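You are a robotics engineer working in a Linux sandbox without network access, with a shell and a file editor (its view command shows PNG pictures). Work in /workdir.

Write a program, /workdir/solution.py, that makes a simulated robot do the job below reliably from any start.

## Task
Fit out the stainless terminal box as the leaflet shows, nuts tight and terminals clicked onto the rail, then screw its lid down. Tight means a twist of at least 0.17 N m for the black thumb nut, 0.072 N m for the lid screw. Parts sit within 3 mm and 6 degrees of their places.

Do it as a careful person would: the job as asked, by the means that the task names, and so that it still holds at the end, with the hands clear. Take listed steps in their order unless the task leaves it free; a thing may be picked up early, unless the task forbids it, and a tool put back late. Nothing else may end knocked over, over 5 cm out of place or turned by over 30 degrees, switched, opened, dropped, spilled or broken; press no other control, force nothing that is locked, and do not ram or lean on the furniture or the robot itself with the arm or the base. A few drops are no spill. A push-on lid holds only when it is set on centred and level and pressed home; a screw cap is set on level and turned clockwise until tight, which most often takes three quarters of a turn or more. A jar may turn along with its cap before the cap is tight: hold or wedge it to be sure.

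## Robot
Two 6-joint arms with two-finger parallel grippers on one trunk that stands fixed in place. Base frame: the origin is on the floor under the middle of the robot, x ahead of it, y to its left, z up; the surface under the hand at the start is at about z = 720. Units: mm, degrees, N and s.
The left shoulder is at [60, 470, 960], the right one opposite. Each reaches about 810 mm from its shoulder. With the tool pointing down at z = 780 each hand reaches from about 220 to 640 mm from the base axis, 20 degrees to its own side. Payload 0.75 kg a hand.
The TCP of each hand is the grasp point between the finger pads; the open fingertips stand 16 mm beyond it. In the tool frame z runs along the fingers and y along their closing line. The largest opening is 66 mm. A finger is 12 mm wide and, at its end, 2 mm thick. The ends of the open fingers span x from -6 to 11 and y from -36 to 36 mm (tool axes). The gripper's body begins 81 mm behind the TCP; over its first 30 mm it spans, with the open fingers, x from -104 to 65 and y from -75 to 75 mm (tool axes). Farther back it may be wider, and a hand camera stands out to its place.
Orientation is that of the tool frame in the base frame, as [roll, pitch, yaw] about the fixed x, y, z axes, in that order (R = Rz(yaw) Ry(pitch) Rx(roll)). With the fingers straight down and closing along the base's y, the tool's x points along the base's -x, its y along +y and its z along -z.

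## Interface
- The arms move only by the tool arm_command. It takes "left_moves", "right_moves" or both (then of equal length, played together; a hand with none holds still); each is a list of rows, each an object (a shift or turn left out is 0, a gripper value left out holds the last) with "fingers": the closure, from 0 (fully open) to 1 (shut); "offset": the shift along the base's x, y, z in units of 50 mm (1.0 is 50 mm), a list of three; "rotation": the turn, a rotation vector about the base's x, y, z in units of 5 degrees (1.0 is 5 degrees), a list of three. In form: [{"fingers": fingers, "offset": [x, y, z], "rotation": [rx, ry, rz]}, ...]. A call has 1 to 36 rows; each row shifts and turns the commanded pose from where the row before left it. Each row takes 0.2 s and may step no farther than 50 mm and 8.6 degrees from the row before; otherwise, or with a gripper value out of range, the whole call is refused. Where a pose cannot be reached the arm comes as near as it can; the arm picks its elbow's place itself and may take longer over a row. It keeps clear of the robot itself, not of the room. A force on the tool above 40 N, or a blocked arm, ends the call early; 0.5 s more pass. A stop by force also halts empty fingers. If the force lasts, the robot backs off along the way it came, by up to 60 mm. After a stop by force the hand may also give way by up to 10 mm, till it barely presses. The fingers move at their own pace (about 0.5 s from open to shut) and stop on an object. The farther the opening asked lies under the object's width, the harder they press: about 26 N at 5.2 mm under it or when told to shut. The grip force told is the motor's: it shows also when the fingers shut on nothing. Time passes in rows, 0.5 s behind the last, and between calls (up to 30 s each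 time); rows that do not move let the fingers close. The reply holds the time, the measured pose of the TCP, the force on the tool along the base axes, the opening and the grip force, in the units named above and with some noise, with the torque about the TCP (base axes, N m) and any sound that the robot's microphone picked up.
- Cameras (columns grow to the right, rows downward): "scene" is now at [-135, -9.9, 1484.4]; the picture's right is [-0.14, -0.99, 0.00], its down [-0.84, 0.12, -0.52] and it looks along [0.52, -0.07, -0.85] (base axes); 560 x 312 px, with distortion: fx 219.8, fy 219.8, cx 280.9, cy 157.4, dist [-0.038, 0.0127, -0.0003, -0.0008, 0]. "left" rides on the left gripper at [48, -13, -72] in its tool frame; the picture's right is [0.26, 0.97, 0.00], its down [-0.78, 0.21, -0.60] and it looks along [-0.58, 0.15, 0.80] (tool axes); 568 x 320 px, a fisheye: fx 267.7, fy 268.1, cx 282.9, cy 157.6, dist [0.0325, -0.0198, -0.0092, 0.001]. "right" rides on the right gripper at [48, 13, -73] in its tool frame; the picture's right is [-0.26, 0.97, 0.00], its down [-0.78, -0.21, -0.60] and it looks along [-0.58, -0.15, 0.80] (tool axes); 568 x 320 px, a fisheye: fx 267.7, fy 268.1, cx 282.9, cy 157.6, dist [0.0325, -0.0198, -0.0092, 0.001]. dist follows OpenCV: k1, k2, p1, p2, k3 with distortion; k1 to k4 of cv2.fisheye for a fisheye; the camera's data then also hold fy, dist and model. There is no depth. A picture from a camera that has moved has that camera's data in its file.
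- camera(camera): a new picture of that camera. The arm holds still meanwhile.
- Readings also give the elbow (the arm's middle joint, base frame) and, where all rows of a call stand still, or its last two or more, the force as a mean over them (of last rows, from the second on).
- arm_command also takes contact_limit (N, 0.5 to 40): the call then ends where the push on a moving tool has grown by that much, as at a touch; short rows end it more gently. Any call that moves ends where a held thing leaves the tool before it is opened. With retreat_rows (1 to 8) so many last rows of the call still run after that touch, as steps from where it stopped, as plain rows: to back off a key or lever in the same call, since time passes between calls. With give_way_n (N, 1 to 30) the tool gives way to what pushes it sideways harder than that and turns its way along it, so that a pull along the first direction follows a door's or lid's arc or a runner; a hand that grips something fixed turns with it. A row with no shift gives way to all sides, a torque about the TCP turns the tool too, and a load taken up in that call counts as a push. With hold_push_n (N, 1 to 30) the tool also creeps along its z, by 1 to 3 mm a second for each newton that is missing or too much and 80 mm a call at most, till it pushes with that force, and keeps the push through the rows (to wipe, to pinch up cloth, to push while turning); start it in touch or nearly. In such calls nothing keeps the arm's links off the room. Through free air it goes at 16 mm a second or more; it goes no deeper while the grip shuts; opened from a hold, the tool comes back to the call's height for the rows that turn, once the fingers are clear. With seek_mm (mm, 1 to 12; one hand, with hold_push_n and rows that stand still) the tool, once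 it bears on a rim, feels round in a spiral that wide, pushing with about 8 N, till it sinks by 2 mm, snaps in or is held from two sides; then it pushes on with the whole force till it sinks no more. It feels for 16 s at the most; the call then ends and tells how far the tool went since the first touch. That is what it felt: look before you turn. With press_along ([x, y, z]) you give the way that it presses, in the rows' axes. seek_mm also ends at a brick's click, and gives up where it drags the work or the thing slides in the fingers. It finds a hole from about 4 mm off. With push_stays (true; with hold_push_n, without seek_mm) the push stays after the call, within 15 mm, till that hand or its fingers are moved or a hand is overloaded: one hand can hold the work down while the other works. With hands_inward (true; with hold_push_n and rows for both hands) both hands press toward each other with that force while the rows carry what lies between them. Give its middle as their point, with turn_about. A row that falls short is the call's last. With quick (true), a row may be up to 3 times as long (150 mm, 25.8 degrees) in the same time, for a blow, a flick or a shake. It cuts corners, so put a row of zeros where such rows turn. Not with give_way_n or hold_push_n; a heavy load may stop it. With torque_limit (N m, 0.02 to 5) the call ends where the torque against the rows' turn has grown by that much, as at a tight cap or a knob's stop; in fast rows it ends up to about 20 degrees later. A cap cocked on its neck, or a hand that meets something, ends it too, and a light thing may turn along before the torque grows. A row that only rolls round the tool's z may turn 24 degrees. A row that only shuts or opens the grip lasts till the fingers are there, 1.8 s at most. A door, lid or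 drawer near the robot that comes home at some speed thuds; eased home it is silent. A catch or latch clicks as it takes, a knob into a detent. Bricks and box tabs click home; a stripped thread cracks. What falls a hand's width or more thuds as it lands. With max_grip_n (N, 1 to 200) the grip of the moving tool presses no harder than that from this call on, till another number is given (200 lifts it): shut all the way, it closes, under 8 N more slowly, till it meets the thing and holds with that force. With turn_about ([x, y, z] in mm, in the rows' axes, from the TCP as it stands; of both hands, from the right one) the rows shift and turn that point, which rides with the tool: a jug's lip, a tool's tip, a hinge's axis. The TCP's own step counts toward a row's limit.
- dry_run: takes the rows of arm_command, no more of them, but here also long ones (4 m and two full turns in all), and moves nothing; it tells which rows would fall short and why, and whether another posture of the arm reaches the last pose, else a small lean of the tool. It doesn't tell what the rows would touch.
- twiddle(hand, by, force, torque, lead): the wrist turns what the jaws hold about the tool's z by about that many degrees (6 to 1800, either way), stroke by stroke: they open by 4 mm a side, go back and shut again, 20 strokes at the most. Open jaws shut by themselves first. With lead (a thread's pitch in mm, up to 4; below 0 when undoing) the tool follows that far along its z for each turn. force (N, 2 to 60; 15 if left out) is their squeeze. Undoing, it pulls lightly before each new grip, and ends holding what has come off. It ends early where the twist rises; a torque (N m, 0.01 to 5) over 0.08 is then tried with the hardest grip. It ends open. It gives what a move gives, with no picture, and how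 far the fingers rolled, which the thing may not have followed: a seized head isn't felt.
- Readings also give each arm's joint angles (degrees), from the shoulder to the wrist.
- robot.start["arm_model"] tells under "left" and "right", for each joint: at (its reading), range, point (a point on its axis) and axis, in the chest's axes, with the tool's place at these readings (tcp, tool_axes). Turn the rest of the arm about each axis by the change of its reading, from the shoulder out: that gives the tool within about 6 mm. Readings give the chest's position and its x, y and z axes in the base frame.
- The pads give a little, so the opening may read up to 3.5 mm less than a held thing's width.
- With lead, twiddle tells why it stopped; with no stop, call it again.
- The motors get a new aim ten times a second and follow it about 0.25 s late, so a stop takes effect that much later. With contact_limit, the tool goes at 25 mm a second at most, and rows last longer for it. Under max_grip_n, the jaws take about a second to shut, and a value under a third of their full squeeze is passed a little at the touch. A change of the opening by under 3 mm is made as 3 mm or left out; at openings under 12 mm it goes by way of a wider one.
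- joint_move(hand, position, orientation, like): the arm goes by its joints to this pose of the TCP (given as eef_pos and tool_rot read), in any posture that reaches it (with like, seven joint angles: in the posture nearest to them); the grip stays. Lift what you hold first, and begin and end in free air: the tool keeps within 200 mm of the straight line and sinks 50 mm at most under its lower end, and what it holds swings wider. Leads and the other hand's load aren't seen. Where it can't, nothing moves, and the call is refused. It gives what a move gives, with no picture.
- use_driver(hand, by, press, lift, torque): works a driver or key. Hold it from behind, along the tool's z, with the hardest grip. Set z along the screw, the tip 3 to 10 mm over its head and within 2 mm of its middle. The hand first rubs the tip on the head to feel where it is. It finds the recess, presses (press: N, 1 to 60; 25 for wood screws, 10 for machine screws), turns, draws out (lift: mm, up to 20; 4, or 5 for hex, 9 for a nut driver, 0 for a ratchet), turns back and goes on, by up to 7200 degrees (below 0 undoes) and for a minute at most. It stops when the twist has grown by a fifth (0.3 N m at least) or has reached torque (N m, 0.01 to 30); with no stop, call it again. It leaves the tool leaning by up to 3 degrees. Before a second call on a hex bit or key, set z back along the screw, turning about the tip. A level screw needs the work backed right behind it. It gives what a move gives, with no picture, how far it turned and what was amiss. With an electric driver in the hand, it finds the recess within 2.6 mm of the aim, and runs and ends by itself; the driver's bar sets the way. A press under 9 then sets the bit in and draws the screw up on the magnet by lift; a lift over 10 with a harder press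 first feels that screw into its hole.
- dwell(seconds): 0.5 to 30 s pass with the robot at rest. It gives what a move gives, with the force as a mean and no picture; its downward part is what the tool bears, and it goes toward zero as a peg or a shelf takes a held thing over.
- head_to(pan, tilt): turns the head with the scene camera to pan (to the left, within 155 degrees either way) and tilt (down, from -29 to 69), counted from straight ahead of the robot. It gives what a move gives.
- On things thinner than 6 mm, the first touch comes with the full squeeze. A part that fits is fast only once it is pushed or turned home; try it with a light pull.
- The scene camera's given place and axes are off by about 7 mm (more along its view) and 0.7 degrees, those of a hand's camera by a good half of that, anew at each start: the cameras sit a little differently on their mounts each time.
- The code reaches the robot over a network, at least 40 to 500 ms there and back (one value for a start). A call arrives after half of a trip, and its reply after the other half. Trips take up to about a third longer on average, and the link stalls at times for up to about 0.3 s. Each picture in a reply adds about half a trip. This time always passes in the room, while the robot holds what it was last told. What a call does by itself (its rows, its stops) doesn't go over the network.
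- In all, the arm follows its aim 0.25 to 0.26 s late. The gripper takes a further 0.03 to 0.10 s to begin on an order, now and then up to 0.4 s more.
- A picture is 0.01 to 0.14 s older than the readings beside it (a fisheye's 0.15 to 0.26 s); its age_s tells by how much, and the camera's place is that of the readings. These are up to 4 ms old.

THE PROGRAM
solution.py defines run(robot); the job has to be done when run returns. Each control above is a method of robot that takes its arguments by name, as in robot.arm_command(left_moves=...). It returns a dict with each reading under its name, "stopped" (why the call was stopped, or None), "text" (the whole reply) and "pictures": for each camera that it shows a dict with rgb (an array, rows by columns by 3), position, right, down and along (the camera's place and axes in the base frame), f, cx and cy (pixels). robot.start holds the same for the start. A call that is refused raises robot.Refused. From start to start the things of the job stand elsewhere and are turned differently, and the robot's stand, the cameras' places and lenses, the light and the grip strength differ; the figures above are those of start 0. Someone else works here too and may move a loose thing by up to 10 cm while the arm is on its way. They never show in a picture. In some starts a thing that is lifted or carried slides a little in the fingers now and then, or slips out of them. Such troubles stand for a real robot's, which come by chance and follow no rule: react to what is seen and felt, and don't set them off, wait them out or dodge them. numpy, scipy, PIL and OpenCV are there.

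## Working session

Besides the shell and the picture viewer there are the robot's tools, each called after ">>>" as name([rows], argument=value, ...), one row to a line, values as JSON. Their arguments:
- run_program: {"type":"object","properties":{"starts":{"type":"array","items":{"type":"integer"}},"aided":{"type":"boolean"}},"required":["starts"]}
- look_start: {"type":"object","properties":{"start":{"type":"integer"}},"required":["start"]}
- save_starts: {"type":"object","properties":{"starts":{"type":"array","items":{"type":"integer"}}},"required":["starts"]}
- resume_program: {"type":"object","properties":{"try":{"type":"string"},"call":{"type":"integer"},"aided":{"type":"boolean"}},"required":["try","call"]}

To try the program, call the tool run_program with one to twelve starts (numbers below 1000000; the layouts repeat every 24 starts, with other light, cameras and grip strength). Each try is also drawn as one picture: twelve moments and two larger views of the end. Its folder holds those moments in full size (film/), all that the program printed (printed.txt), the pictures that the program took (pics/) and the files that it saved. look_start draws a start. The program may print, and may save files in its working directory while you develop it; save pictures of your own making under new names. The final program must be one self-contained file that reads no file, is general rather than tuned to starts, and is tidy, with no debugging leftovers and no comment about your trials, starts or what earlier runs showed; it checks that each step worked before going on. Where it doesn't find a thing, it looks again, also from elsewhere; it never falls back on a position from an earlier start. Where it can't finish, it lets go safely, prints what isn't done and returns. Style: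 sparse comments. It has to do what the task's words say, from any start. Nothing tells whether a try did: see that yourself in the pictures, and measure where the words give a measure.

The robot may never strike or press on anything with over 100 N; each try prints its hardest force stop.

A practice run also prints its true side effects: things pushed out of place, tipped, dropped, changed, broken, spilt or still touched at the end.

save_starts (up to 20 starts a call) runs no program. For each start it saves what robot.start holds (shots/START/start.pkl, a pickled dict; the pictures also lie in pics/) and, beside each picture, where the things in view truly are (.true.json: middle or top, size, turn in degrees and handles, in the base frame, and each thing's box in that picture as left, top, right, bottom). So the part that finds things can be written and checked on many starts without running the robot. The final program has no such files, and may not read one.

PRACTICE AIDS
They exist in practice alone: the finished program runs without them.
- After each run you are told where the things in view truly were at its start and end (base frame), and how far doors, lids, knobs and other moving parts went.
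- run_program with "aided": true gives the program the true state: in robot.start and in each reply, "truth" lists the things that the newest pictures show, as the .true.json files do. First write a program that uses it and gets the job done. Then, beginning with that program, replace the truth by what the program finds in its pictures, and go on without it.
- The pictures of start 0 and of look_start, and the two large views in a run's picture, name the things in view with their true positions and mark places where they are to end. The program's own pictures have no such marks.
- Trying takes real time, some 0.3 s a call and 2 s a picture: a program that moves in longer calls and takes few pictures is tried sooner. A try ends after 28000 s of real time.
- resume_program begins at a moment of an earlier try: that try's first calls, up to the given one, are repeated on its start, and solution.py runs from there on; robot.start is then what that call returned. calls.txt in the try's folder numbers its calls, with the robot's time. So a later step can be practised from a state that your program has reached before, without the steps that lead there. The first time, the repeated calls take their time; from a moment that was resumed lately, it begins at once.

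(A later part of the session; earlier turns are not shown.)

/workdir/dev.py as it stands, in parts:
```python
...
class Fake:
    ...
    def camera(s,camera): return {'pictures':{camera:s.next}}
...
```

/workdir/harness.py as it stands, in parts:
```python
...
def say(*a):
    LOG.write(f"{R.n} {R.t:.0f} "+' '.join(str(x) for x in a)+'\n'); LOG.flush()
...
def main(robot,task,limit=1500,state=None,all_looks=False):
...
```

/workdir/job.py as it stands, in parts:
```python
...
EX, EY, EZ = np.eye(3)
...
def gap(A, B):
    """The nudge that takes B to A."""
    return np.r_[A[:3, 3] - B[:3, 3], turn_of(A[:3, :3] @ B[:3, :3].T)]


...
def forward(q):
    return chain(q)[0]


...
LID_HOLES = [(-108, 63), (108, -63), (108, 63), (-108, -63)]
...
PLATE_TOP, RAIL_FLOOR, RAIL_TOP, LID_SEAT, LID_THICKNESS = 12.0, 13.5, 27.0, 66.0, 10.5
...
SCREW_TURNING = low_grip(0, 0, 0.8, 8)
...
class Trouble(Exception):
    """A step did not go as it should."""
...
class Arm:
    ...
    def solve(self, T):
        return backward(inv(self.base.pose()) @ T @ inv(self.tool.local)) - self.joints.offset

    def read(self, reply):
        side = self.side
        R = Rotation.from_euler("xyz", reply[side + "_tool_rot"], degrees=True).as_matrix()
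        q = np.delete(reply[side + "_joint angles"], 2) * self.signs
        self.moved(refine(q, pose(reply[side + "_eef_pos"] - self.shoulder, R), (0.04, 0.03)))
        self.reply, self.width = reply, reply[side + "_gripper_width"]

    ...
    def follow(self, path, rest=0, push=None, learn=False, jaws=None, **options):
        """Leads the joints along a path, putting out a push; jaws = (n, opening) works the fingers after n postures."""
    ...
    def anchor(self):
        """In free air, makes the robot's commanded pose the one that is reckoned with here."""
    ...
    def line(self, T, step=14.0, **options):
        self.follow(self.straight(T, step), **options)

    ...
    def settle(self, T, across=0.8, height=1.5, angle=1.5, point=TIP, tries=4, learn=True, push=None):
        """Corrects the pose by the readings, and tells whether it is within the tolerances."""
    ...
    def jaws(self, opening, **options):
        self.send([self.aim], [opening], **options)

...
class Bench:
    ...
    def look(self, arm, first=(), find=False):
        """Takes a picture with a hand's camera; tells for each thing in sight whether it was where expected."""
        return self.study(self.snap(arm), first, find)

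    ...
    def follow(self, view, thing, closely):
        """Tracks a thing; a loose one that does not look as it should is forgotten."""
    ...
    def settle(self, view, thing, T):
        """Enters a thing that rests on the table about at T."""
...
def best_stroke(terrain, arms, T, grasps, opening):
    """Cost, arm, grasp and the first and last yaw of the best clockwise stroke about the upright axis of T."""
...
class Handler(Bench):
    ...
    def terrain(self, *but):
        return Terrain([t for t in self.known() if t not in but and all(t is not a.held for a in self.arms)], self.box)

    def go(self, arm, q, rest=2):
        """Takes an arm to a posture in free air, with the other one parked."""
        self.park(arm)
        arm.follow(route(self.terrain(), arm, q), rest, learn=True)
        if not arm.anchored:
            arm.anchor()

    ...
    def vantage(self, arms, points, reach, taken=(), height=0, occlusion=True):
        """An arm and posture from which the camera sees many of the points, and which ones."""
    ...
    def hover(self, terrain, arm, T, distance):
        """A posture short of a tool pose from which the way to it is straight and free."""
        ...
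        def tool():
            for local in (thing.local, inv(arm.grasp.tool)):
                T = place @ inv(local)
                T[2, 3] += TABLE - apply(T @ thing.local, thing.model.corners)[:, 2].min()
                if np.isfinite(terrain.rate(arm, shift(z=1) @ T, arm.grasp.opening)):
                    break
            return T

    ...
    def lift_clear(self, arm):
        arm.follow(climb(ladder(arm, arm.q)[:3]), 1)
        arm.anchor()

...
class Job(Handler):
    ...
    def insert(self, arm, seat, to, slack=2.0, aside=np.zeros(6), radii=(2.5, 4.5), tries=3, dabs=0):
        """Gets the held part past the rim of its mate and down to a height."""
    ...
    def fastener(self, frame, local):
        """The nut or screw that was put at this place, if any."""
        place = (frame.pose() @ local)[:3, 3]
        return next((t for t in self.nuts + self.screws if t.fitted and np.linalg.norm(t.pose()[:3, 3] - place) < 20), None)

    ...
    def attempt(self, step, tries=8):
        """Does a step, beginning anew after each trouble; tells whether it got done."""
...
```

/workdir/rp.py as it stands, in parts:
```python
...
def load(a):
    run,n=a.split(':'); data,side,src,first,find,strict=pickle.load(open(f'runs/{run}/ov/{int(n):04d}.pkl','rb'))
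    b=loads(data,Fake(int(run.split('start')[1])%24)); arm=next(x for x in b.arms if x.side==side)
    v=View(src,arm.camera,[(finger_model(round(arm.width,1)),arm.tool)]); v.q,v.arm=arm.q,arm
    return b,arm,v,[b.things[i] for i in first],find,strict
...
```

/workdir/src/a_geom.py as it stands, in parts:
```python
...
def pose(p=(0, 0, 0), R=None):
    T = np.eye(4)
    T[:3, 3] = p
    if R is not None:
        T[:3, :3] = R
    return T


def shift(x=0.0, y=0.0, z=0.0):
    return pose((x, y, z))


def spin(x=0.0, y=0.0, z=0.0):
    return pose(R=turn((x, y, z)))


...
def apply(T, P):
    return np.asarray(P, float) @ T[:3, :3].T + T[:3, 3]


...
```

View /workdir/v/a.png

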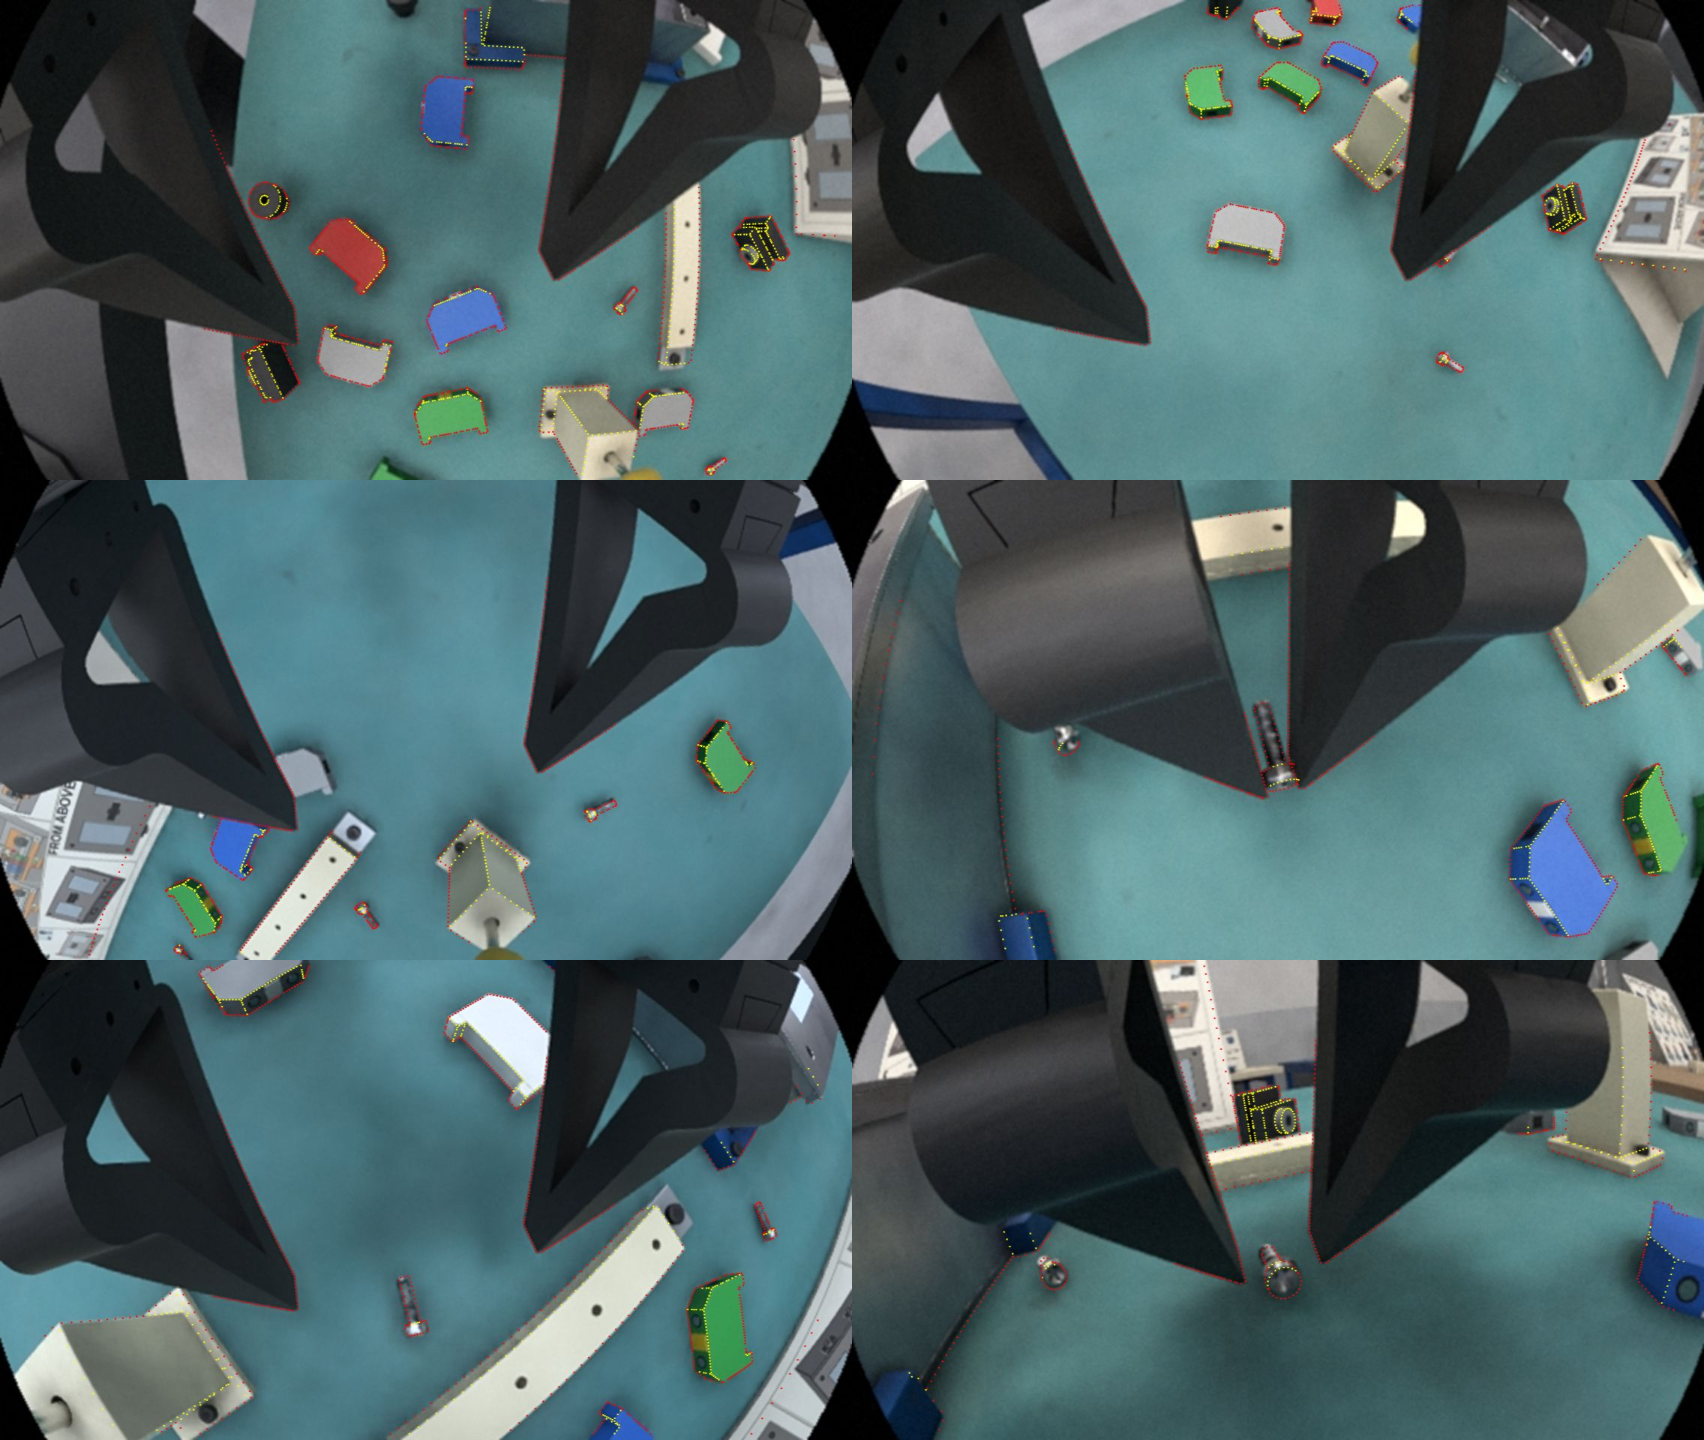

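```bash
cd /workdir && python -c "
import pickle;S=pickle.load(open('screws.pkl','rb'));print([s for s in range(24) if s not in S],{s:len(v) for s,v in S.items()})" && cat > exp6.py <<'E'
from harness import *
import harness
def tests(b,hole,n):
    frame,local=b.lid,shift(*hole,LID_THICKNESS); thing=b.fastener(frame,local); terrain=b.terrain(thing)
    cost,arm,grasp,first,last=job.best_stroke(terrain,b.arms,frame.pose()@local,SCREW_TURNING,15); full=first-last
    def tools(span=full,step=7.6): span=min(span,full); return np.array([frame.pose()@local@spin(z=a)@grasp.tool for a in np.linspace(first,first-span,int(span/step)+2)])
    arm.opening=15; b.go(arm,b.hover(terrain,arm,tools()[0],30)); b.look(arm,[b.box,frame]); arm.line(shift(z=5)@tools()[0],learn=True)
    def ready(): arm.settle(shift(z=1.5)@tools()[0],1.3,1.5,2.5,tries=3,learn=False)
    def probe(tag):
        o=b.robot.camera(camera=arm.side); tr=o['truth']['things'] if isinstance(o['truth'],dict) else o['truth']; p=(frame.pose()@local)[:2,3]
        say('PROBE',tag,[(u['centre'][2],u['yaw']) for u in tr if 'screw' in u['name'] and np.linalg.norm(u['centre'][:2]-p)<15],arm.reply[arm.side+'_grip_force'])
    def stroke(tag,span,step,lim=0,press=1.5,**k):
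        ready(); path=arm.solve(tools(span,step)); hit=''
        try:
            arm.follow(path[[0]*4],1,push=-press*EZ,jaws=(3,0)); g=arm.reply[arm.side+'_grip_force']
            if k:
                aims=[q+arm.aim-path[0] for q in path]; T=forward(np.array(aims)); rows=[{'offset':(d[:3]/50).tolist(),'rotation':(d[3:]/5).tolist(),'fingers':1} for d in (gap(v,u) for u,v in zip(T,T[1:]))]
                r=b.robot.arm_command(**{arm.side+'_moves':rows},**k); arm.read(r); arm.aim=aims[-1]
                if r['stopped']: arm.aim=arm.q; raise Trouble(r['stopped'])
            else: arm.follow(path[1:],push=-press*EZ,**({'torque_limit':lim} if lim else {}))
        except Trouble as e: hit='TORQUE' if 'torque' in str(e) else str(e)[30:70]
        w,M=arm.width,arm.reply[arm.side+'_torque'][2]; at=np.abs(path-arm.q).sum(1).argmin()
        if hit: arm.jaws(15); arm.anchor()
        back=arm.solve(tools(span)); arm.follow(np.r_[[arm.q],back[np.abs(back-arm.q).sum(1).argmin()::-1]],1,push=0.7*EZ,jaws=(1,15))
        probe(f'{tag} lim {lim} {hit} turned {at*min(span,full)/(len(path)-1):.0f} w {w} M {M} grip {g}'); return hit
    probe('start'); turned=0
    while turned+full<=3.1*360: stroke('free',full,7.6); turned+=full
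    while turned<5.5*360:
        turned+=min(full,130)
        if stroke('slow',130,3.7,0.025)=='TORQUE': break
    for lim in (0.035,0.05,0.06,0.07,0.08,0.1):
        if stroke('ladder',60,2,lim)!='TORQUE' and lim>0.055: break
    stroke('plain',90,7.6); stroke('plain',90,7.6); stroke('press',90,7.6,press=5); stroke('quick',150,24,quick=True); stroke('quicklim',150,24,quick=True,torque_limit=0.08)
    if abs(grasp.tool[2,0])<0.05:
        for tq in (0.072,0.1):
            arm.settle(tools()[len(tools())//2]@shift(x=3),1,1,2.5,tries=3,learn=False) if tq>0.08 else (arm.follow(arm.solve(shift(z=1.5)@tools())[:len(tools())//2]),arm.settle(tools()[len(tools())//2]@shift(x=3),1,1,2.5,tries=3,learn=False))
            try:
                r=b.robot.twiddle(hand=arm.side,by=120,force=60,torque=tq,lead=0.7); arm.read(r); arm.aim=arm.q; arm.opening=max(arm.width,15); arm.anchor(); probe(f'twiddle {tq}')
            except b.robot.Refused: pass
        arm.opening=15; arm.line(shift(z=6)@arm.pose()); arm.line(shift(z=6)@tools()[0])
    ready(); arm.follow(arm.solve(tools())[[0]*4],1,push=-1.5*EZ,jaws=(3,0)); q=arm.q; z=arm.pose()[2,3]
    try:
        for F in range(0,32,3):
            arm.follow([q],2,push=F*EZ); say('PULL',F,arm.reply[arm.side+'_ft_force'],arm.width,f'{arm.pose()[2,3]-z:.1f}')
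            if arm.width<4: break
    except Trouble as e: say('PULL slipped at',F)
    arm.jaws(15); b.lift_clear(arm); probe('end')
def task(b,n):
    b.attempt(b.survey,2)
    if n%24 in (4,17):
        taken=[]
        for _ in range(3):
            arm,q,_=b.vantage(b.arms,apply(b.stand.pose(),[(0,0,z) for z in range(80,235,15)]),330,taken,occlusion=False); taken.append(q); b.go(arm,q); b.look(arm); say('DRIVERPIC')
    b.attempt(b.fit_lid,3)
    for i,h in enumerate(LID_HOLES):
        ok=b.attempt(partial(b.start_screw,h),4)
        if ok and i==0: b.attempt(partial(tests,b,h,n),1); say('TESTS OVER')
    say('ALL DONE')
E
cat > solution.py <<'E'
import sys
sys.path.insert(0,'/workdir')
import harness, exp6
def run(robot):
    harness.main(robot, exp6.task, limit=1900)
E
python -c "import exp6"
```

```text
[12, 15, 19, 20, 23] {11: 5, 16: 5, 17: 4, 18: 4, 2: 5, 3: 4, 4: 5, 5: 4, 6: 3, 8: 4, 9: 4, 0: 4, 1: 5, 10: 4, 13: 4, 14: 4, 21: 4, 22: 3, 7: 4}
```

>>> run_program(starts=[28,41,33,27,34,38,35,36,39,43,44,47], aided=true)

```text
start 28: the program ran to its end; ended at 1159 s after 498 calls; force stops 0; side effects: none; picture: runs/019_start28/film.png
truly, at the start (base frame, mm): mounting plate middle [286.0, 254.0, 730.0], turned -101.0 degrees; terminal rail middle [284.0, 43.0, 737.0], turned 116.0 degrees; cable entry middle [395.0, -266.0, 737.0], turned -155.0 degrees; cable entry middle [503.0, -260.0, 737.0], turned 33.0 degrees; stainless lid middle [552.0, 427.0, 738.0], turned 168.0 degrees; black thumb nut middle [241.0, -102.0, 734.0], turned 12.0 degrees; black thumb nut middle [412.0, 232.0, 734.0], turned 113.0 degrees; green terminal middle [504.0, -435.0, 726.0], turned 141.0 degrees; grey terminal middle [254.0, -351.0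, 726.0], turned 22.0 degrees; grey terminal middle [242.0, -192.0, 726.0], turned 146.0 degrees; grey terminal middle [630.0, -246.0, 726.0], turned 39.0 degrees; blue terminal middle [414.0, -183.0, 726.0], turned 47.0 degrees; blue terminal middle [691.0, -348.0, 726.0], turned -98.0 degrees; fuse terminal middle [319.0, -157.0, 726.0], turned 74.0 degrees; green terminal middle [411.0, -469.0, 726.0], turned -11.0 degrees; end stop middle [311.0, -95.0, 726.0], turned -114.0 degrees
truly, at the end (base frame, mm): mounting plate middle [286.0, 254.0, 730.0], turned -101.0 degrees; terminal rail middle [284.0, 43.0, 737.0], turned 116.0 degrees; cable entry middle [395.0, -266.0, 737.0], turned -155.0 degrees; stainless lid middle [465.0, 49.0, 804.0], turned -90.0 degrees; black thumb nut middle [241.0, -102.0, 734.0], turned 12.0 degrees; black thumb nut middle [412.0, 232.0, 734.0], turned 113.0 degrees; green terminal middle [504.0, -435.0, 726.0], turned 141.0 degrees; grey terminal middle [254.0, -351.0, 726.0], turned 22.0 degrees; grey terminal middle [242.0, -192.0, 726.0], turned 146.0 degrees; grey terminal middle [630.0, -246.0, 726.0], turned 39.0 degrees; blue terminal middle [691.0, -348.0, 726.0], turned -98.0 degrees; fuse terminal middle [319.0, -157.0, 726.0], turned 74.0 degrees; green terminal middle [411.0, -469.0, 726.0], turned -11.0 degrees; end stop middle [311.0, -95.0, 726.0], turned -114.0 degrees; lid screw middle [251.0, -36.0, 723.0], turned 56.0 degrees; lid screw middle [528.0, 157.0, 790.0], turned 34.0 degrees
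the lid screw has tipped over
ENDED: SystemExit('time limit')
calls 498 pics 96 robot 1158s real 1901s cpu 145s

start 41: the program ran to its end; ended at 1120 s after 527 calls; force stops 0; side effects: none; picture: runs/019_start41/film.png
truly, at the start (base frame, mm): mounting plate middle [268.0, 255.0, 730.0], turned -91.0 degrees; terminal rail middle [199.0, -31.0, 737.0], turned -84.0 degrees; cable entry middle [559.0, -200.0, 737.0], turned 70.0 degrees; cable entry middle [273.0, -55.0, 737.0], turned -16.0 degrees; stainless lid middle [488.0, 415.0, 738.0], turned -76.0 degrees; black thumb nut middle [558.0, -35.0, 734.0], turned 53.0 degrees; black thumb nut middle [212.0, 116.0, 734.0], turned 95.0 degrees; green terminal middle [376.0, -297.0, 726.0], turned 48.0 degrees; grey terminal middle [379.0, -439.0, 726.0], turned 81.0 degrees; grey terminal middle [269.0, -314.0, 726.0], turned -90.0 degrees; grey terminal middle [431.0, -171.0, 726.0], turned -26.0 degrees; blue terminal middle [267.0, -244.0, 726.0], turned 177.0 degrees; blue terminal middle [664.0, -270.0, 726.0], turned -69.0 degrees; fuse terminal middle [596.0, -362.0, 726.0], turned -81.0 degrees; green terminal middle [334.0, -181.0, 726.0], turned 2.0 degrees; end stop middle [424.0, -504.0, 726.0], turned 84.0 degrees
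truly, at the end (base frame, mm): mounting plate middle [268.0, 255.0, 730.0], turned -91.0 degrees; terminal rail middle [199.0, -31.0, 737.0], turned -84.0 degrees; cable entry middle [559.0, -200.0, 737.0], turned 70.0 degrees; cable entry middle [273.0, -55.0, 737.0], turned -16.0 degrees; stainless lid middle [415.0, 0.0, 804.0], turned 90.0 degrees; black thumb nut middle [558.0, -35.0, 734.0], turned 53.0 degrees; black thumb nut middle [212.0, 116.0, 734.0], turned 95.0 degrees; green terminal middle [376.0, -297.0, 726.0], turned 48.0 degrees; grey terminal middle [379.0, -439.0, 726.0], turned 81.0 degrees; grey terminal middle [269.0, -314.0, 726.0], turned -90.0 degrees; grey terminal middle [431.0, -171.0, 726.0], turned -26.0 degrees; blue terminal middle [267.0, -244.0, 726.0], turned 177.0 degrees; blue terminal middle [664.0, -270.0, 726.0], turned -69.0 degrees; fuse terminal middle [596.0, -362.0, 726.0], turned -81.0 degrees; green terminal middle [334.0, -181.0, 726.0], turned 2.0 degrees; end stop middle [424.0, -504.0, 726.0], turned 84.0 degrees
the lid screw has tipped over
calls 527 pics 106 robot 1120s real 1742s cpu 123s

start 33: the program ran to its end; ended at 945 s after 476 calls; force stops 1, the hardest at 40 N; side effects: none; picture: runs/019_start33/film.png
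truly, at the start (base frame, mm): mounting plate middle [331.0, 216.0, 730.0], turned 80.0 degrees; terminal rail middle [279.0, 3.0, 737.0], turned -89.0 degrees; cable entry middle [469.0, -242.0, 737.0], turned -37.0 degrees; cable entry middle [342.0, -57.0, 737.0], turned -148.0 degrees; stainless lid middle [585.0, 340.0, 738.0], turned -15.0 degrees; black thumb nut middle [238.0, -223.0, 734.0], turned 19.0 degrees; black thumb nut middle [275.0, -157.0, 734.0], turned -99.0 degrees; green terminal middle [465.0, -314.0, 726.0], turned -44.0 degrees; grey terminal middle [373.0, -431.0, 726.0], turned -79.0 degrees; grey terminal middle [381.0, -620.0, 726.0], turned -22.0 degrees; grey terminal middle [518.0, -538.0, 726.0], turned 128.0 degrees; blue terminal middle [398.0, -541.0, 726.0], turned -94.0 degrees; blue terminal middle [626.0, -347.0, 726.0], turned 138.0 degrees; fuse terminal middle [353.0, -355.0, 726.0], turned 129.0 degrees; green terminal middle [265.0, -294.0, 726.0], turned 161.0 degrees; end stop middle [342.0, -244.0, 726.0], turned 51.0 degrees
truly, at the end (base frame, mm): mounting plate middle [331.0, 216.0, 730.0], turned 80.0 degrees; terminal rail middle [279.0, 3.0, 737.0], turned -89.0 degrees; cable entry middle [469.0, -242.0, 737.0], turned -37.0 degrees; cable entry middle [342.0, -57.0, 737.0], turned -148.0 degrees; stainless lid middle [465.0, -50.0, 804.0], turned -90.0 degrees; black thumb nut middle [238.0, -223.0, 734.0], turned 19.0 degrees; black thumb nut middle [275.0, -157.0, 734.0], turned -99.0 degrees; green terminal middle [465.0, -314.0, 726.0], turned -44.0 degrees; grey terminal middle [373.0, -431.0, 726.0], turned -79.0 degrees; blue terminal middle [626.0, -347.0, 726.0], turned 138.0 degrees; fuse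 terminal middle [274.0, -410.0, 726.0], turned 29.0 degrees; green terminal middle [265.0, -294.0, 726.0], turned 161.0 degrees; end stop middle [342.0, -244.0, 726.0], turned 51.0 degrees; lid screw middle [528.0, 57.0, 790.0], turned 19.0 degrees; lid screw middle [402.0, 57.0, 793.0], turned -150.0 degrees; lid screw middle [402.0, -159.0, 793.0], turned -43.0 degrees
stopped in row 2 (left hand): the force on the tool passed its limit at 40 N (the readings are from after the stop); the commanded pose is now the measured one
calls 476 pics 98 robot 945s real 1488s cpu 116s

start 27: the program ran to its end; ended at 1087 s after 589 calls; force stops 0; side effects: none; picture: runs/019_start27/film.png
truly, at the start (base frame, mm): mounting plate middle [331.0, 423.0, 730.0], turned -75.0 degrees; terminal rail middle [276.0, 200.0, 737.0], turned -112.0 degrees; cable entry middle [283.0, 23.0, 737.0], turned 86.0 degrees; cable entry middle [247.0, -92.0, 737.0], turned -9.0 degrees; stainless lid middle [529.0, 371.0, 738.0], turned -84.0 degrees; black thumb nut middle [358.0, -75.0, 734.0], turned -103.0 degrees; black thumb nut middle [354.0, -193.0, 734.0], turned -152.0 degrees; green terminal middle [625.0, -268.0, 726.0], turned -31.0 degrees; grey terminal middle [472.0, -266.0, 726.0], turned 119.0 degrees; grey terminal middle [392.0, -258.0, 726.0], turned -72.0 degrees; grey terminal middle [621.0, -137.0, 726.0], turned 115.0 degrees; blue terminal middle [345.0, 3.0, 726.0], turned 163.0 degrees; blue terminal middle [466.0, -149.0, 726.0], turned -80.0 degrees; fuse terminal middle [578.0, -388.0, 726.0], turned 68.0 degrees; green terminal middle [529.0, -297.0, 736.0], turned -163.0 degrees; end stop middle [265.0, -227.0, 726.0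], turned -108.0 degrees
truly, at the end (base frame, mm): mounting plate middle [331.0, 423.0, 730.0], turned -75.0 degrees; terminal rail middle [276.0, 200.0, 737.0], turned -112.0 degrees; cable entry middle [283.0, 23.0, 737.0], turned 86.0 degrees; cable entry middle [247.0, -92.0, 737.0], turned -9.0 degrees; stainless lid middle [465.0, 50.0, 804.0], turned -90.0 degrees; black thumb nut middle [358.0, -75.0, 734.0], turned -103.0 degrees; black thumb nut middle [354.0, -193.0, 734.0], turned -152.0 degrees; green terminal middle [625.0, -268.0, 726.0], turned -31.0 degrees; grey terminal middle [472.0, -266.0, 726.0], turned 119.0 degrees; grey terminal middle [392.0, -258.0, 726.0], turned -72.0 degrees; grey terminal middle [621.0, -137.0, 726.0], turned 115.0 degrees; blue terminal middle [345.0, 3.0, 726.0], turned 163.0 degrees; blue terminal middle [466.0, -149.0, 726.0], turned -80.0 degrees; fuse terminal middle [578.0, -388.0, 726.0], turned 68.0 degrees; green terminal middle [529.0, -297.0, 736.0], turned -163.0 degrees; end stop middle [265.0, -227.0, 726.0], turned -108.0 degrees
calls 589 pics 109 robot 1087s real 1800s cpu 131s

start 34: the program ran to its end; ended at 891 s after 376 calls; force stops 0; side effects: none; picture: runs/019_start34/film.png
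truly, at the start (base frame, mm): mounting plate middle [365.0, 317.0, 730.0], turned -61.0 degrees; terminal rail middle [314.0, 101.0, 737.0], turned -113.0 degrees; cable entry middle [239.0, -308.0, 737.0], turned -66.0 degrees; cable entry middle [621.0, -209.0, 737.0], turned -49.0 degrees; stainless lid middle [620.0, 422.0, 738.0], turned -163.0 degrees; black thumb nut middle [243.0, -186.0, 734.0], turned 4.0 degrees; black thumb nut middle [331.0, -33.0, 734.0], turned -80.0 degrees; green terminal middle [336.0, -401.0, 726.0], turned -119.0 degrees; grey terminal middle [456.0, -457.0, 726.0], turned 128.0 degrees; grey terminal middle [543.0, -341.0, 726.0], turned 89.0 degrees; grey terminal middle [303.0, -294.0, 726.0], turned -103.0 degrees; blue terminal middle [379.0, -263.0, 726.0], turned 112.0 degrees; blue terminal middle [365.0, -121.0, 726.0], turned 174.0 degrees; fuse terminal middle [301.0, -220.0, 726.0], turned 50.0 degrees; green terminal middle [372.0, -336.0, 726.0], turned 103.0 degrees; end stop middle [596.0, -25.0, 726.0], turned 146.0 degrees
truly, at the end (base frame, mm): mounting plate middle [365.0, 317.0, 730.0], turned -61.0 degrees; terminal rail middle [314.0, 101.0, 737.0], turned -113.0 degrees; cable entry middle [239.0, -308.0, 737.0], turned -66.0 degrees; cable entry middle [621.0, -209.0, 737.0], turned -49.0 degrees; stainless lid middle [466.0, 50.0, 804.0], turned 90.0 degrees; black thumb nut middle [243.0, -186.0, 734.0], turned 4.0 degrees; grey terminal middle [543.0, -341.0, 726.0], turned 89.0 degrees; grey terminal middle [303.0, -294.0, 726.0], turned -103.0 degrees; blue terminal middle [365.0, -121.0, 726.0], turned 174.0 degrees; fuse terminal middle [301.0, -220.0, 726.0], turned 50.0 degrees; end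 stop middle [596.0, -25.0, 726.0], turned 146.0 degrees; lid screw middle [529.0, 157.0, 790.0], turned 56.0 degrees; lid screw middle [403.0, 158.0, 793.0], turned -136.0 degrees; stainless case middle [465.0, 50.0, 757.0], turned -90.0 degrees; leaflet middle [793.0, 8.0, 853.0], turned -93.0 degrees
calls 376 pics 85 robot 891s real 1448s cpu 102s

start 38: the program ran to its end; ended at 1115 s after 496 calls; force stops 0; side effects: none; picture: runs/019_start38/film.png
truly, at the start (base frame, mm): mounting plate middle [269.0, 423.0, 730.0], turned 97.0 degrees; terminal rail middle [285.0, 45.0, 737.0], turned -90.0 degrees; cable entry middle [327.0, -187.0, 737.0], turned 102.0 degrees; cable entry middle [286.0, -113.0, 737.0], turned 94.0 degrees; stainless lid middle [502.0, 427.0, 738.0], turned -6.0 degrees; black thumb nut middle [338.0, -9.0, 734.0], turned -177.0 degrees; black thumb nut middle [241.0, -172.0, 734.0], turned -112.0 degrees; green terminal middle [608.0, -194.0, 726.0], turned -118.0 degrees; grey terminal middle [598.0, -353.0, 726.0], turned -33.0 degrees; grey terminal middle [334.0, -265.0, 726.0], turned 0.0 degrees; grey terminal middle [275.0, -378.0, 726.0], turned -95.0 degrees; blue terminal middle [441.0, 166.0, 726.0], turned -159.0 degrees; blue terminal middle [607.0, -281.0, 726.0], turned 8.0 degrees; fuse terminal middle [237.0, -23.0, 726.0], turned 5.0 degrees; green terminal middle [368.0, -547.0, 726.0], turned 83.0 degrees; end stop middle [438.0, -196.0, 726.0], turned 91.0 degrees
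truly, at the end (base frame, mm): mounting plate middle [269.0, 423.0, 730.0], turned 97.0 degrees; terminal rail middle [285.0, 45.0, 737.0], turned -90.0 degrees; cable entry middle [327.0, -187.0, 737.0], turned 102.0 degrees; cable entry middle [286.0, -113.0, 737.0], turned 94.0 degrees; stainless lid middle [466.0, -1.0, 804.0], turned 90.0 degrees; black thumb nut middle [338.0, -9.0, 734.0], turned -177.0 degrees; black thumb nut middle [241.0, -172.0, 734.0], turned -112.0 degrees; green terminal middle [608.0, -194.0, 726.0], turned -118.0 degrees; grey terminal middle [598.0, -353.0, 726.0], turned -33.0 degrees; grey terminal middle [334.0, -265.0, 726.0], turned 0.0 degrees; grey terminal middle [275.0, -378.0, 726.0], turned -95.0 degrees; blue terminal middle [441.0, 166.0, 726.0], turned -159.0 degrees; blue terminal middle [607.0, -281.0, 726.0], turned 8.0 degrees; fuse terminal middle [237.0, -23.0, 726.0], turned 5.0 degrees; green terminal middle [368.0, -547.0, 726.0], turned 83.0 degrees; end stop middle [438.0, -196.0, 726.0], turned 91.0 degrees
calls 496 pics 111 robot 1115s real 1743s cpu 132s

start 35: the program ran to its end; ended at 1230 s after 596 calls; force stops 0; side effects: lid screw is still touched; picture: runs/019_start35/film.png
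truly, at the start (base frame, mm): mounting plate middle [307.0, 349.0, 730.0], turned -107.0 degrees; terminal rail middle [276.0, 124.0, 737.0], turned -77.0 degrees; cable entry middle [480.0, -324.0, 737.0], turned -92.0 degrees; cable entry middle [334.0, -154.0, 737.0], turned -112.0 degrees; stainless lid middle [582.0, 413.0, 738.0], turned 80.0 degrees; black thumb nut middle [345.0, -431.0, 734.0], turned -57.0 degrees; black thumb nut middle [411.0, 154.0, 734.0], turned -80.0 degrees; green terminal middle [661.0, -269.0, 726.0], turned -19.0 degrees; grey terminal middle [265.0, -38.0, 726.0], turned 124.0 degrees; grey terminal middle [392.0, -167.0, 726.0], turned 44.0 degrees; grey terminal middle [293.0, -265.0, 726.0], turned -143.0 degrees; blue terminal middle [339.0, -41.0, 726.0], turned -172.0 degrees; blue terminal middle [513.0, -167.0, 726.0], turned 152.0 degrees; fuse terminal middle [261.0, -153.0, 726.0], turned -67.0 degrees; green terminal middle [310.0, -366.0, 726.0], turned -21.0 degrees; end stop middle [384.0, -246.0, 726.0], turned 82.0 degrees
truly, at the end (base frame, mm): mounting plate middle [307.0, 349.0, 730.0], turned -107.0 degrees; terminal rail middle [276.0, 124.0, 737.0], turned -77.0 degrees; cable entry middle [480.0, -324.0, 737.0], turned -92.0 degrees; cable entry middle [334.0, -154.0, 737.0], turned -112.0 degrees; stainless lid middle [464.0, -2.0, 811.0], turned 90.0 degrees; black thumb nut middle [345.0, -431.0, 734.0], turned -57.0 degrees; black thumb nut middle [411.0, 154.0, 734.0], turned -80.0 degrees; green terminal middle [661.0, -269.0, 726.0], turned -19.0 degrees; grey terminal middle [265.0, -38.0, 726.0], turned 124.0 degrees; grey terminal middle [392.0, -167.0, 726.0], turned 44.0 degrees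; grey terminal middle [293.0, -265.0, 726.0], turned -143.0 degrees; blue terminal middle [339.0, -41.0, 726.0], turned -172.0 degrees; blue terminal middle [513.0, -167.0, 726.0], turned 152.0 degrees; fuse terminal middle [261.0, -153.0, 726.0], turned -67.0 degrees; green terminal middle [310.0, -366.0, 726.0], turned -21.0 degrees; end stop middle [384.0, -246.0, 726.0], turned 82.0 degrees
ENDED: SystemExit('time limit')
calls 596 pics 119 robot 1230s real 1900s cpu 155s

start 36: the program ran to its end; ended at 964 s after 519 calls; force stops 0; side effects: none; picture: runs/019_start36/film.png
truly, at the start (base frame, mm): mounting plate middle [329.0, 343.0, 730.0], turned -98.0 degrees; terminal rail middle [321.0, 117.0, 737.0], turned 77.0 degrees; cable entry middle [612.0, -222.0, 737.0], turned 154.0 degrees; cable entry middle [246.0, -25.0, 737.0], turned -157.0 degrees; stainless lid middle [545.0, 442.0, 738.0], turned 109.0 degrees; black thumb nut middle [282.0, -212.0, 734.0], turned -123.0 degrees; black thumb nut middle [565.0, -281.0, 734.0], turned -29.0 degrees; green terminal middle [330.0, -279.0, 726.0], turned 92.0 degrees; grey terminal middle [253.0, -422.0, 726.0], turned 165.0 degrees; grey terminal middle [604.0, -73.0, 726.0], turned 160.0 degrees; grey terminal middle [687.0, -253.0, 726.0], turned 107.0 degrees; blue terminal middle [314.0, -21.0, 726.0], turned -37.0 degrees; blue terminal middle [462.0, -199.0, 726.0], turned 37.0 degrees; fuse terminal middle [492.0, -459.0, 726.0], turned 44.0 degrees; green terminal middle [381.0, -147.0, 726.0], turned 111.0 degrees; end stop middle [588.0, -156.0, 726.0], turned -157.0 degrees
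truly, at the end (base frame, mm): mounting plate middle [329.0, 343.0, 730.0], turned -98.0 degrees; terminal rail middle [321.0, 117.0, 737.0], turned 77.0 degrees; cable entry middle [612.0, -222.0, 737.0], turned 154.0 degrees; cable entry middle [246.0, -25.0, 737.0], turned -157.0 degrees; stainless lid middle [465.0, 49.0, 804.0], turned 90.0 degrees; black thumb nut middle [282.0, -212.0, 734.0], turned -123.0 degrees; black thumb nut middle [565.0, -281.0, 734.0], turned -29.0 degrees; green terminal middle [330.0, -279.0, 726.0], turned 92.0 degrees; grey terminal middle [253.0, -422.0, 726.0], turned 165.0 degrees; grey terminal middle [604.0, -73.0, 726.0], turned 160.0 degrees; grey terminal middle [687.0, -253.0, 726.0], turned 107.0 degrees; blue terminal middle [314.0, -21.0, 726.0], turned -37.0 degrees; green terminal middle [381.0, -147.0, 726.0], turned 111.0 degrees; end stop middle [588.0, -156.0, 726.0], turned -157.0 degrees; lid screw middle [403.0, 158.0, 793.0], turned -150.0 degrees; lid screw middle [529.0, 158.0, 790.0], turned 33.0 degrees
calls 519 pics 96 robot 964s real 1627s cpu 131s

start 39: the program ran to its end; ended at 370 s after 155 calls; force stops 0; side effects: none; picture: runs/019_start39/film.png
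truly, at the start (base frame, mm): mounting plate middle [376.0, 267.0, 730.0], turned -87.0 degrees; terminal rail middle [308.0, -20.0, 737.0], turned -100.0 degrees; cable entry middle [389.0, -153.0, 737.0], turned -136.0 degrees; cable entry middle [650.0, -237.0, 737.0], turned 44.0 degrees; stainless lid middle [674.0, 280.0, 738.0], turned -27.0 degrees; black thumb nut middle [400.0, 61.0, 734.0], turned 68.0 degrees; black thumb nut middle [492.0, -249.0, 734.0], turned 176.0 degrees; green terminal middle [390.0, -423.0, 726.0], turned -88.0 degrees; grey terminal middle [306.0, -268.0, 726.0], turned -75.0 degrees; grey terminal middle [416.0, -527.0, 726.0], turned 45.0 degrees; grey terminal middle [348.0, -341.0, 726.0], turned 66.0 degrees; blue terminal middle [323.0, -588.0, 726.0], turned 161.0 degrees; blue terminal middle [561.0, -261.0, 726.0], turned 110.0 degrees; fuse terminal middle [517.0, -338.0, 726.0], turned -178.0 degrees; green terminal middle [310.0, -165.0, 726.0], turned 82.0 degrees; end stop middle [706.0, -466.0, 726.0], turned -73.0 degrees
truly, at the end (base frame, mm): mounting plate middle [376.0, 267.0, 730.0], turned -87.0 degrees; terminal rail middle [308.0, -20.0, 737.0], turned -100.0 degrees; cable entry middle [389.0, -153.0, 737.0], turned -136.0 degrees; cable entry middle [650.0, -237.0, 737.0], turned 44.0 degrees; stainless lid middle [674.0, 281.0, 738.0], turned -27.0 degrees; black thumb nut middle [400.0, 61.0, 734.0], turned 68.0 degrees; black thumb nut middle [492.0, -249.0, 734.0], turned 176.0 degrees; green terminal middle [390.0, -423.0, 726.0], turned -88.0 degrees; grey terminal middle [306.0, -268.0, 726.0], turned -75.0 degrees; grey terminal middle [416.0, -527.0, 726.0], turned 45.0 degrees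; grey terminal middle [348.0, -341.0, 726.0], turned 66.0 degrees; blue terminal middle [323.0, -588.0, 726.0], turned 161.0 degrees; blue terminal middle [561.0, -261.0, 726.0], turned 110.0 degrees; fuse terminal middle [517.0, -338.0, 726.0], turned -178.0 degrees; green terminal middle [310.0, -165.0, 726.0], turned 82.0 degrees; end stop middle [706.0, -466.0, 726.0], turned -73.0 degrees
the lid cannot be brought to its place
the lid cannot be brought to its place
the lid cannot be brought to its place
the lid screw cannot be brought to its place
the lid screw cannot be brought to its place
the lid screw cannot be brought to its place
the lid screw cannot be brought to its place
the lid screw cannot be brought to its place
the lid screw cannot be brought to its place
the lid screw cannot be brought to its place
the lid screw cannot be brought to its place
calls 155 pics 43 robot 370s real 1000s cpu 364s

start 43: the program ran to its end; ended at 1038 s after 546 calls; force stops 0; side effects: none; picture: runs/019_start43/film.png
truly, at the start (base frame, mm): mounting plate middle [303.0, 251.0, 730.0], turned -91.0 degrees; terminal rail middle [293.0, -1.0, 737.0], turned -102.0 degrees; cable entry middle [328.0, -266.0, 737.0], turned 52.0 degrees; cable entry middle [252.0, -434.0, 737.0], turned -133.0 degrees; stainless lid middle [518.0, 349.0, 738.0], turned -108.0 degrees; black thumb nut middle [333.0, -179.0, 734.0], turned 3.0 degrees; black thumb nut middle [399.0, -257.0, 734.0], turned 40.0 degrees; green terminal middle [490.0, -292.0, 726.0], turned 67.0 degrees; grey terminal middle [392.0, -454.0, 726.0], turned -32.0 degrees; grey terminal middle [427.0, -164.0, 726.0], turned -59.0 degrees; grey terminal middle [330.0, -353.0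, 726.0], turned -178.0 degrees; blue terminal middle [596.0, -99.0, 726.0], turned 156.0 degrees; blue terminal middle [592.0, -417.0, 726.0], turned 31.0 degrees; fuse terminal middle [254.0, -278.0, 726.0], turned 93.0 degrees; green terminal middle [588.0, -286.0, 726.0], turned -161.0 degrees; end stop middle [315.0, -534.0, 726.0], turned -141.0 degrees
truly, at the end (base frame, mm): mounting plate middle [303.0, 251.0, 730.0], turned -91.0 degrees; terminal rail middle [293.0, -1.0, 737.0], turned -102.0 degrees; cable entry middle [328.0, -266.0, 737.0], turned 52.0 degrees; cable entry middle [252.0, -434.0, 737.0], turned -133.0 degrees; stainless lid middle [466.0, -1.0, 804.0], turned -90.0 degrees; black thumb nut middle [333.0, -179.0, 734.0], turned 3.0 degrees; grey terminal middle [330.0, -353.0, 726.0], turned -178.0 degrees; blue terminal middle [596.0, -99.0, 726.0], turned 156.0 degrees; blue terminal middle [592.0, -417.0, 726.0], turned 31.0 degrees; fuse terminal middle [254.0, -278.0, 726.0], turned 93.0 degrees; green terminal middle [588.0, -286.0, 726.0], turned -161.0 degrees; end stop middle [315.0, -534.0, 726.0], turned -141.0 degrees; lid screw middle [405.0, 107.0, 800.0], turned 128.0 degrees; lid screw middle [528.0, 107.0, 790.0], turned 122.0 degrees; lid screw middle [403.0, -109.0, 793.0], turned -93.0 degrees; stainless case middle [466.0, -1.0, 757.0], turned -90.0 degrees
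calls 546 pics 105 robot 1038s real 1761s cpu 134s

start 44: the program ran to its end; ended at 1175 s after 595 calls; force stops 0; side effects: lid screw is still touched; picture: runs/019_start44/film.png
truly, at the start (base frame, mm): mounting plate middle [295.0, 271.0, 730.0], turned -83.0 degrees; terminal rail middle [241.0, 57.0, 737.0], turned -90.0 degrees; cable entry middle [277.0, -213.0, 737.0], turned 159.0 degrees; cable entry middle [620.0, -63.0, 737.0], turned -108.0 degrees; stainless lid middle [517.0, 427.0, 738.0], turned 72.0 degrees; black thumb nut middle [619.0, -147.0, 734.0], turned -94.0 degrees; black thumb nut middle [294.0, -162.0, 734.0], turned 160.0 degrees; green terminal middle [375.0, -297.0, 726.0], turned 21.0 degrees; grey terminal middle [410.0, -168.0, 726.0], turned -119.0 degrees; grey terminal middle [291.0, -290.0, 726.0], turned -37.0 degrees; grey terminal middle [227.0, -429.0, 726.0], turned 13.0 degrees; blue terminal middle [353.0, -537.0, 726.0], turned 171.0 degrees; blue terminal middle [319.0, 12.0, 726.0], turned -148.0 degrees; fuse terminal middle [484.0, -219.0, 726.0], turned -92.0 degrees; green terminal middle [280.0, -384.0, 726.0], turned 11.0 degrees; end stop middle [300.0, -64.0, 726.0], turned -158.0 degrees
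truly, at the end (base frame, mm): mounting plate middle [295.0, 271.0, 730.0], turned -83.0 degrees; terminal rail middle [241.0, 57.0, 737.0], turned -90.0 degrees; cable entry middle [277.0, -213.0, 737.0], turned 159.0 degrees; cable entry middle [620.0, -63.0, 737.0], turned -108.0 degrees; stainless lid middle [465.0, -1.0, 804.0], turned -90.0 degrees; black thumb nut middle [619.0, -147.0, 734.0], turned -94.0 degrees; black thumb nut middle [294.0, -162.0, 734.0], turned 160.0 degrees; grey terminal middle [410.0, -168.0, 726.0], turned -119.0 degrees; grey terminal middle [291.0, -290.0, 726.0], turned -37.0 degrees; grey terminal middle [227.0, -429.0, 726.0], turned 13.0 degrees; blue terminal middle [353.0, -537.0, 726.0], turned 171.0 degrees; blue terminal middle [319.0, 12.0, 726.0], turned -148.0 degrees; fuse terminal middle [484.0, -219.0, 726.0], turned -92.0 degrees; green terminal middle [280.0, -384.0, 726.0], turned 11.0 degrees; end stop middle [300.0, -64.0, 726.0], turned -158.0 degrees; lid screw middle [528.0, 107.0, 790.0], turned 73.0 degrees
the lid screw does not go in
the lid screw has tipped over
the fingers missed the lid screw
the fingers missed the lid screw
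the fingers missed the lid screw
ENDED: SystemExit('time limit')
calls 595 pics 110 robot 1175s real 1906s cpu 157s

start 47: the program ran to its end; ended at 419 s after 186 calls; force stops 0; side effects: none; picture: runs/019_start47/film.png
truly, at the start (base frame, mm): mounting plate middle [409.0, 221.0, 730.0], turned -108.0 degrees; terminal rail middle [348.0, 11.0, 737.0], turned -59.0 degrees; cable entry middle [442.0, -324.0, 737.0], turned -90.0 degrees; cable entry middle [718.0, -448.0, 737.0], turned -136.0 degrees; stainless lid middle [651.0, 298.0, 738.0], turned -8.0 degrees; black thumb nut middle [372.0, -344.0, 734.0], turned -67.0 degrees; black thumb nut middle [657.0, -298.0, 734.0], turned -65.0 degrees; green terminal middle [404.0, -131.0, 726.0], turned 5.0 degrees; grey terminal middle [500.0, -285.0, 726.0], turned 121.0 degrees; grey terminal middle [399.0, -404.0, 726.0], turned -166.0 degrees; grey terminal middle [304.0, -635.0, 726.0], turned -22.0 degrees; blue terminal middle [510.0, -429.0, 726.0], turned 113.0 degrees; blue terminal middle [303.0, -259.0, 726.0], turned -105.0 degrees; fuse terminal middle [353.0, -517.0, 726.0], turned 97.0 degrees; green terminal middle [385.0, -219.0, 726.0], turned 174.0 degrees; end stop middle [610.0, -511.0, 726.0], turned -143.0 degrees
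truly, at the end (base frame, mm): mounting plate middle [409.0, 221.0, 730.0], turned -108.0 degrees; terminal rail middle [348.0, 11.0, 737.0], turned -59.0 degrees; cable entry middle [442.0, -324.0, 737.0], turned -90.0 degrees; cable entry middle [718.0, -448.0, 737.0], turned -136.0 degrees; stainless lid middle [652.0, 298.0, 738.0], turned -8.0 degrees; black thumb nut middle [372.0, -344.0, 734.0], turned -67.0 degrees; black thumb nut middle [642.0, -349.0, 734.0], turned -57.0 degrees; green terminal middle [404.0, -131.0, 726.0], turned 5.0 degrees; grey terminal middle [500.0, -285.0, 726.0], turned 121.0 degrees; grey terminal middle [399.0, -404.0, 726.0], turned -166.0 degrees; grey terminal middle [304.0, -635.0, 726.0], turned -22.0 degrees; blue terminal middle [510.0, -429.0, 726.0], turned 113.0 degrees; blue terminal middle [303.0, -259.0, 726.0], turned -105.0 degrees; fuse terminal middle [353.0, -517.0, 726.0], turned 97.0 degrees; green terminal middle [385.0, -219.0, 726.0], turned 174.0 degrees; end stop middle [610.0, -511.0, 726.0], turned -143.0 degrees
the lid cannot be brought to its place
the lid cannot be brought to its place
the lid cannot be brought to its place
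the lid screw cannot be brought to its place
the lid screw cannot be brought to its place
the lid screw is out of reach
the lid screw cannot be brought to its place
the lid screw cannot be brought to its place
the lid screw is out of reach
the lid screw cannot be brought to its place
the lid screw is out of reach
calls 186 pics 45 robot 419s real 1005s cpu 298s
```

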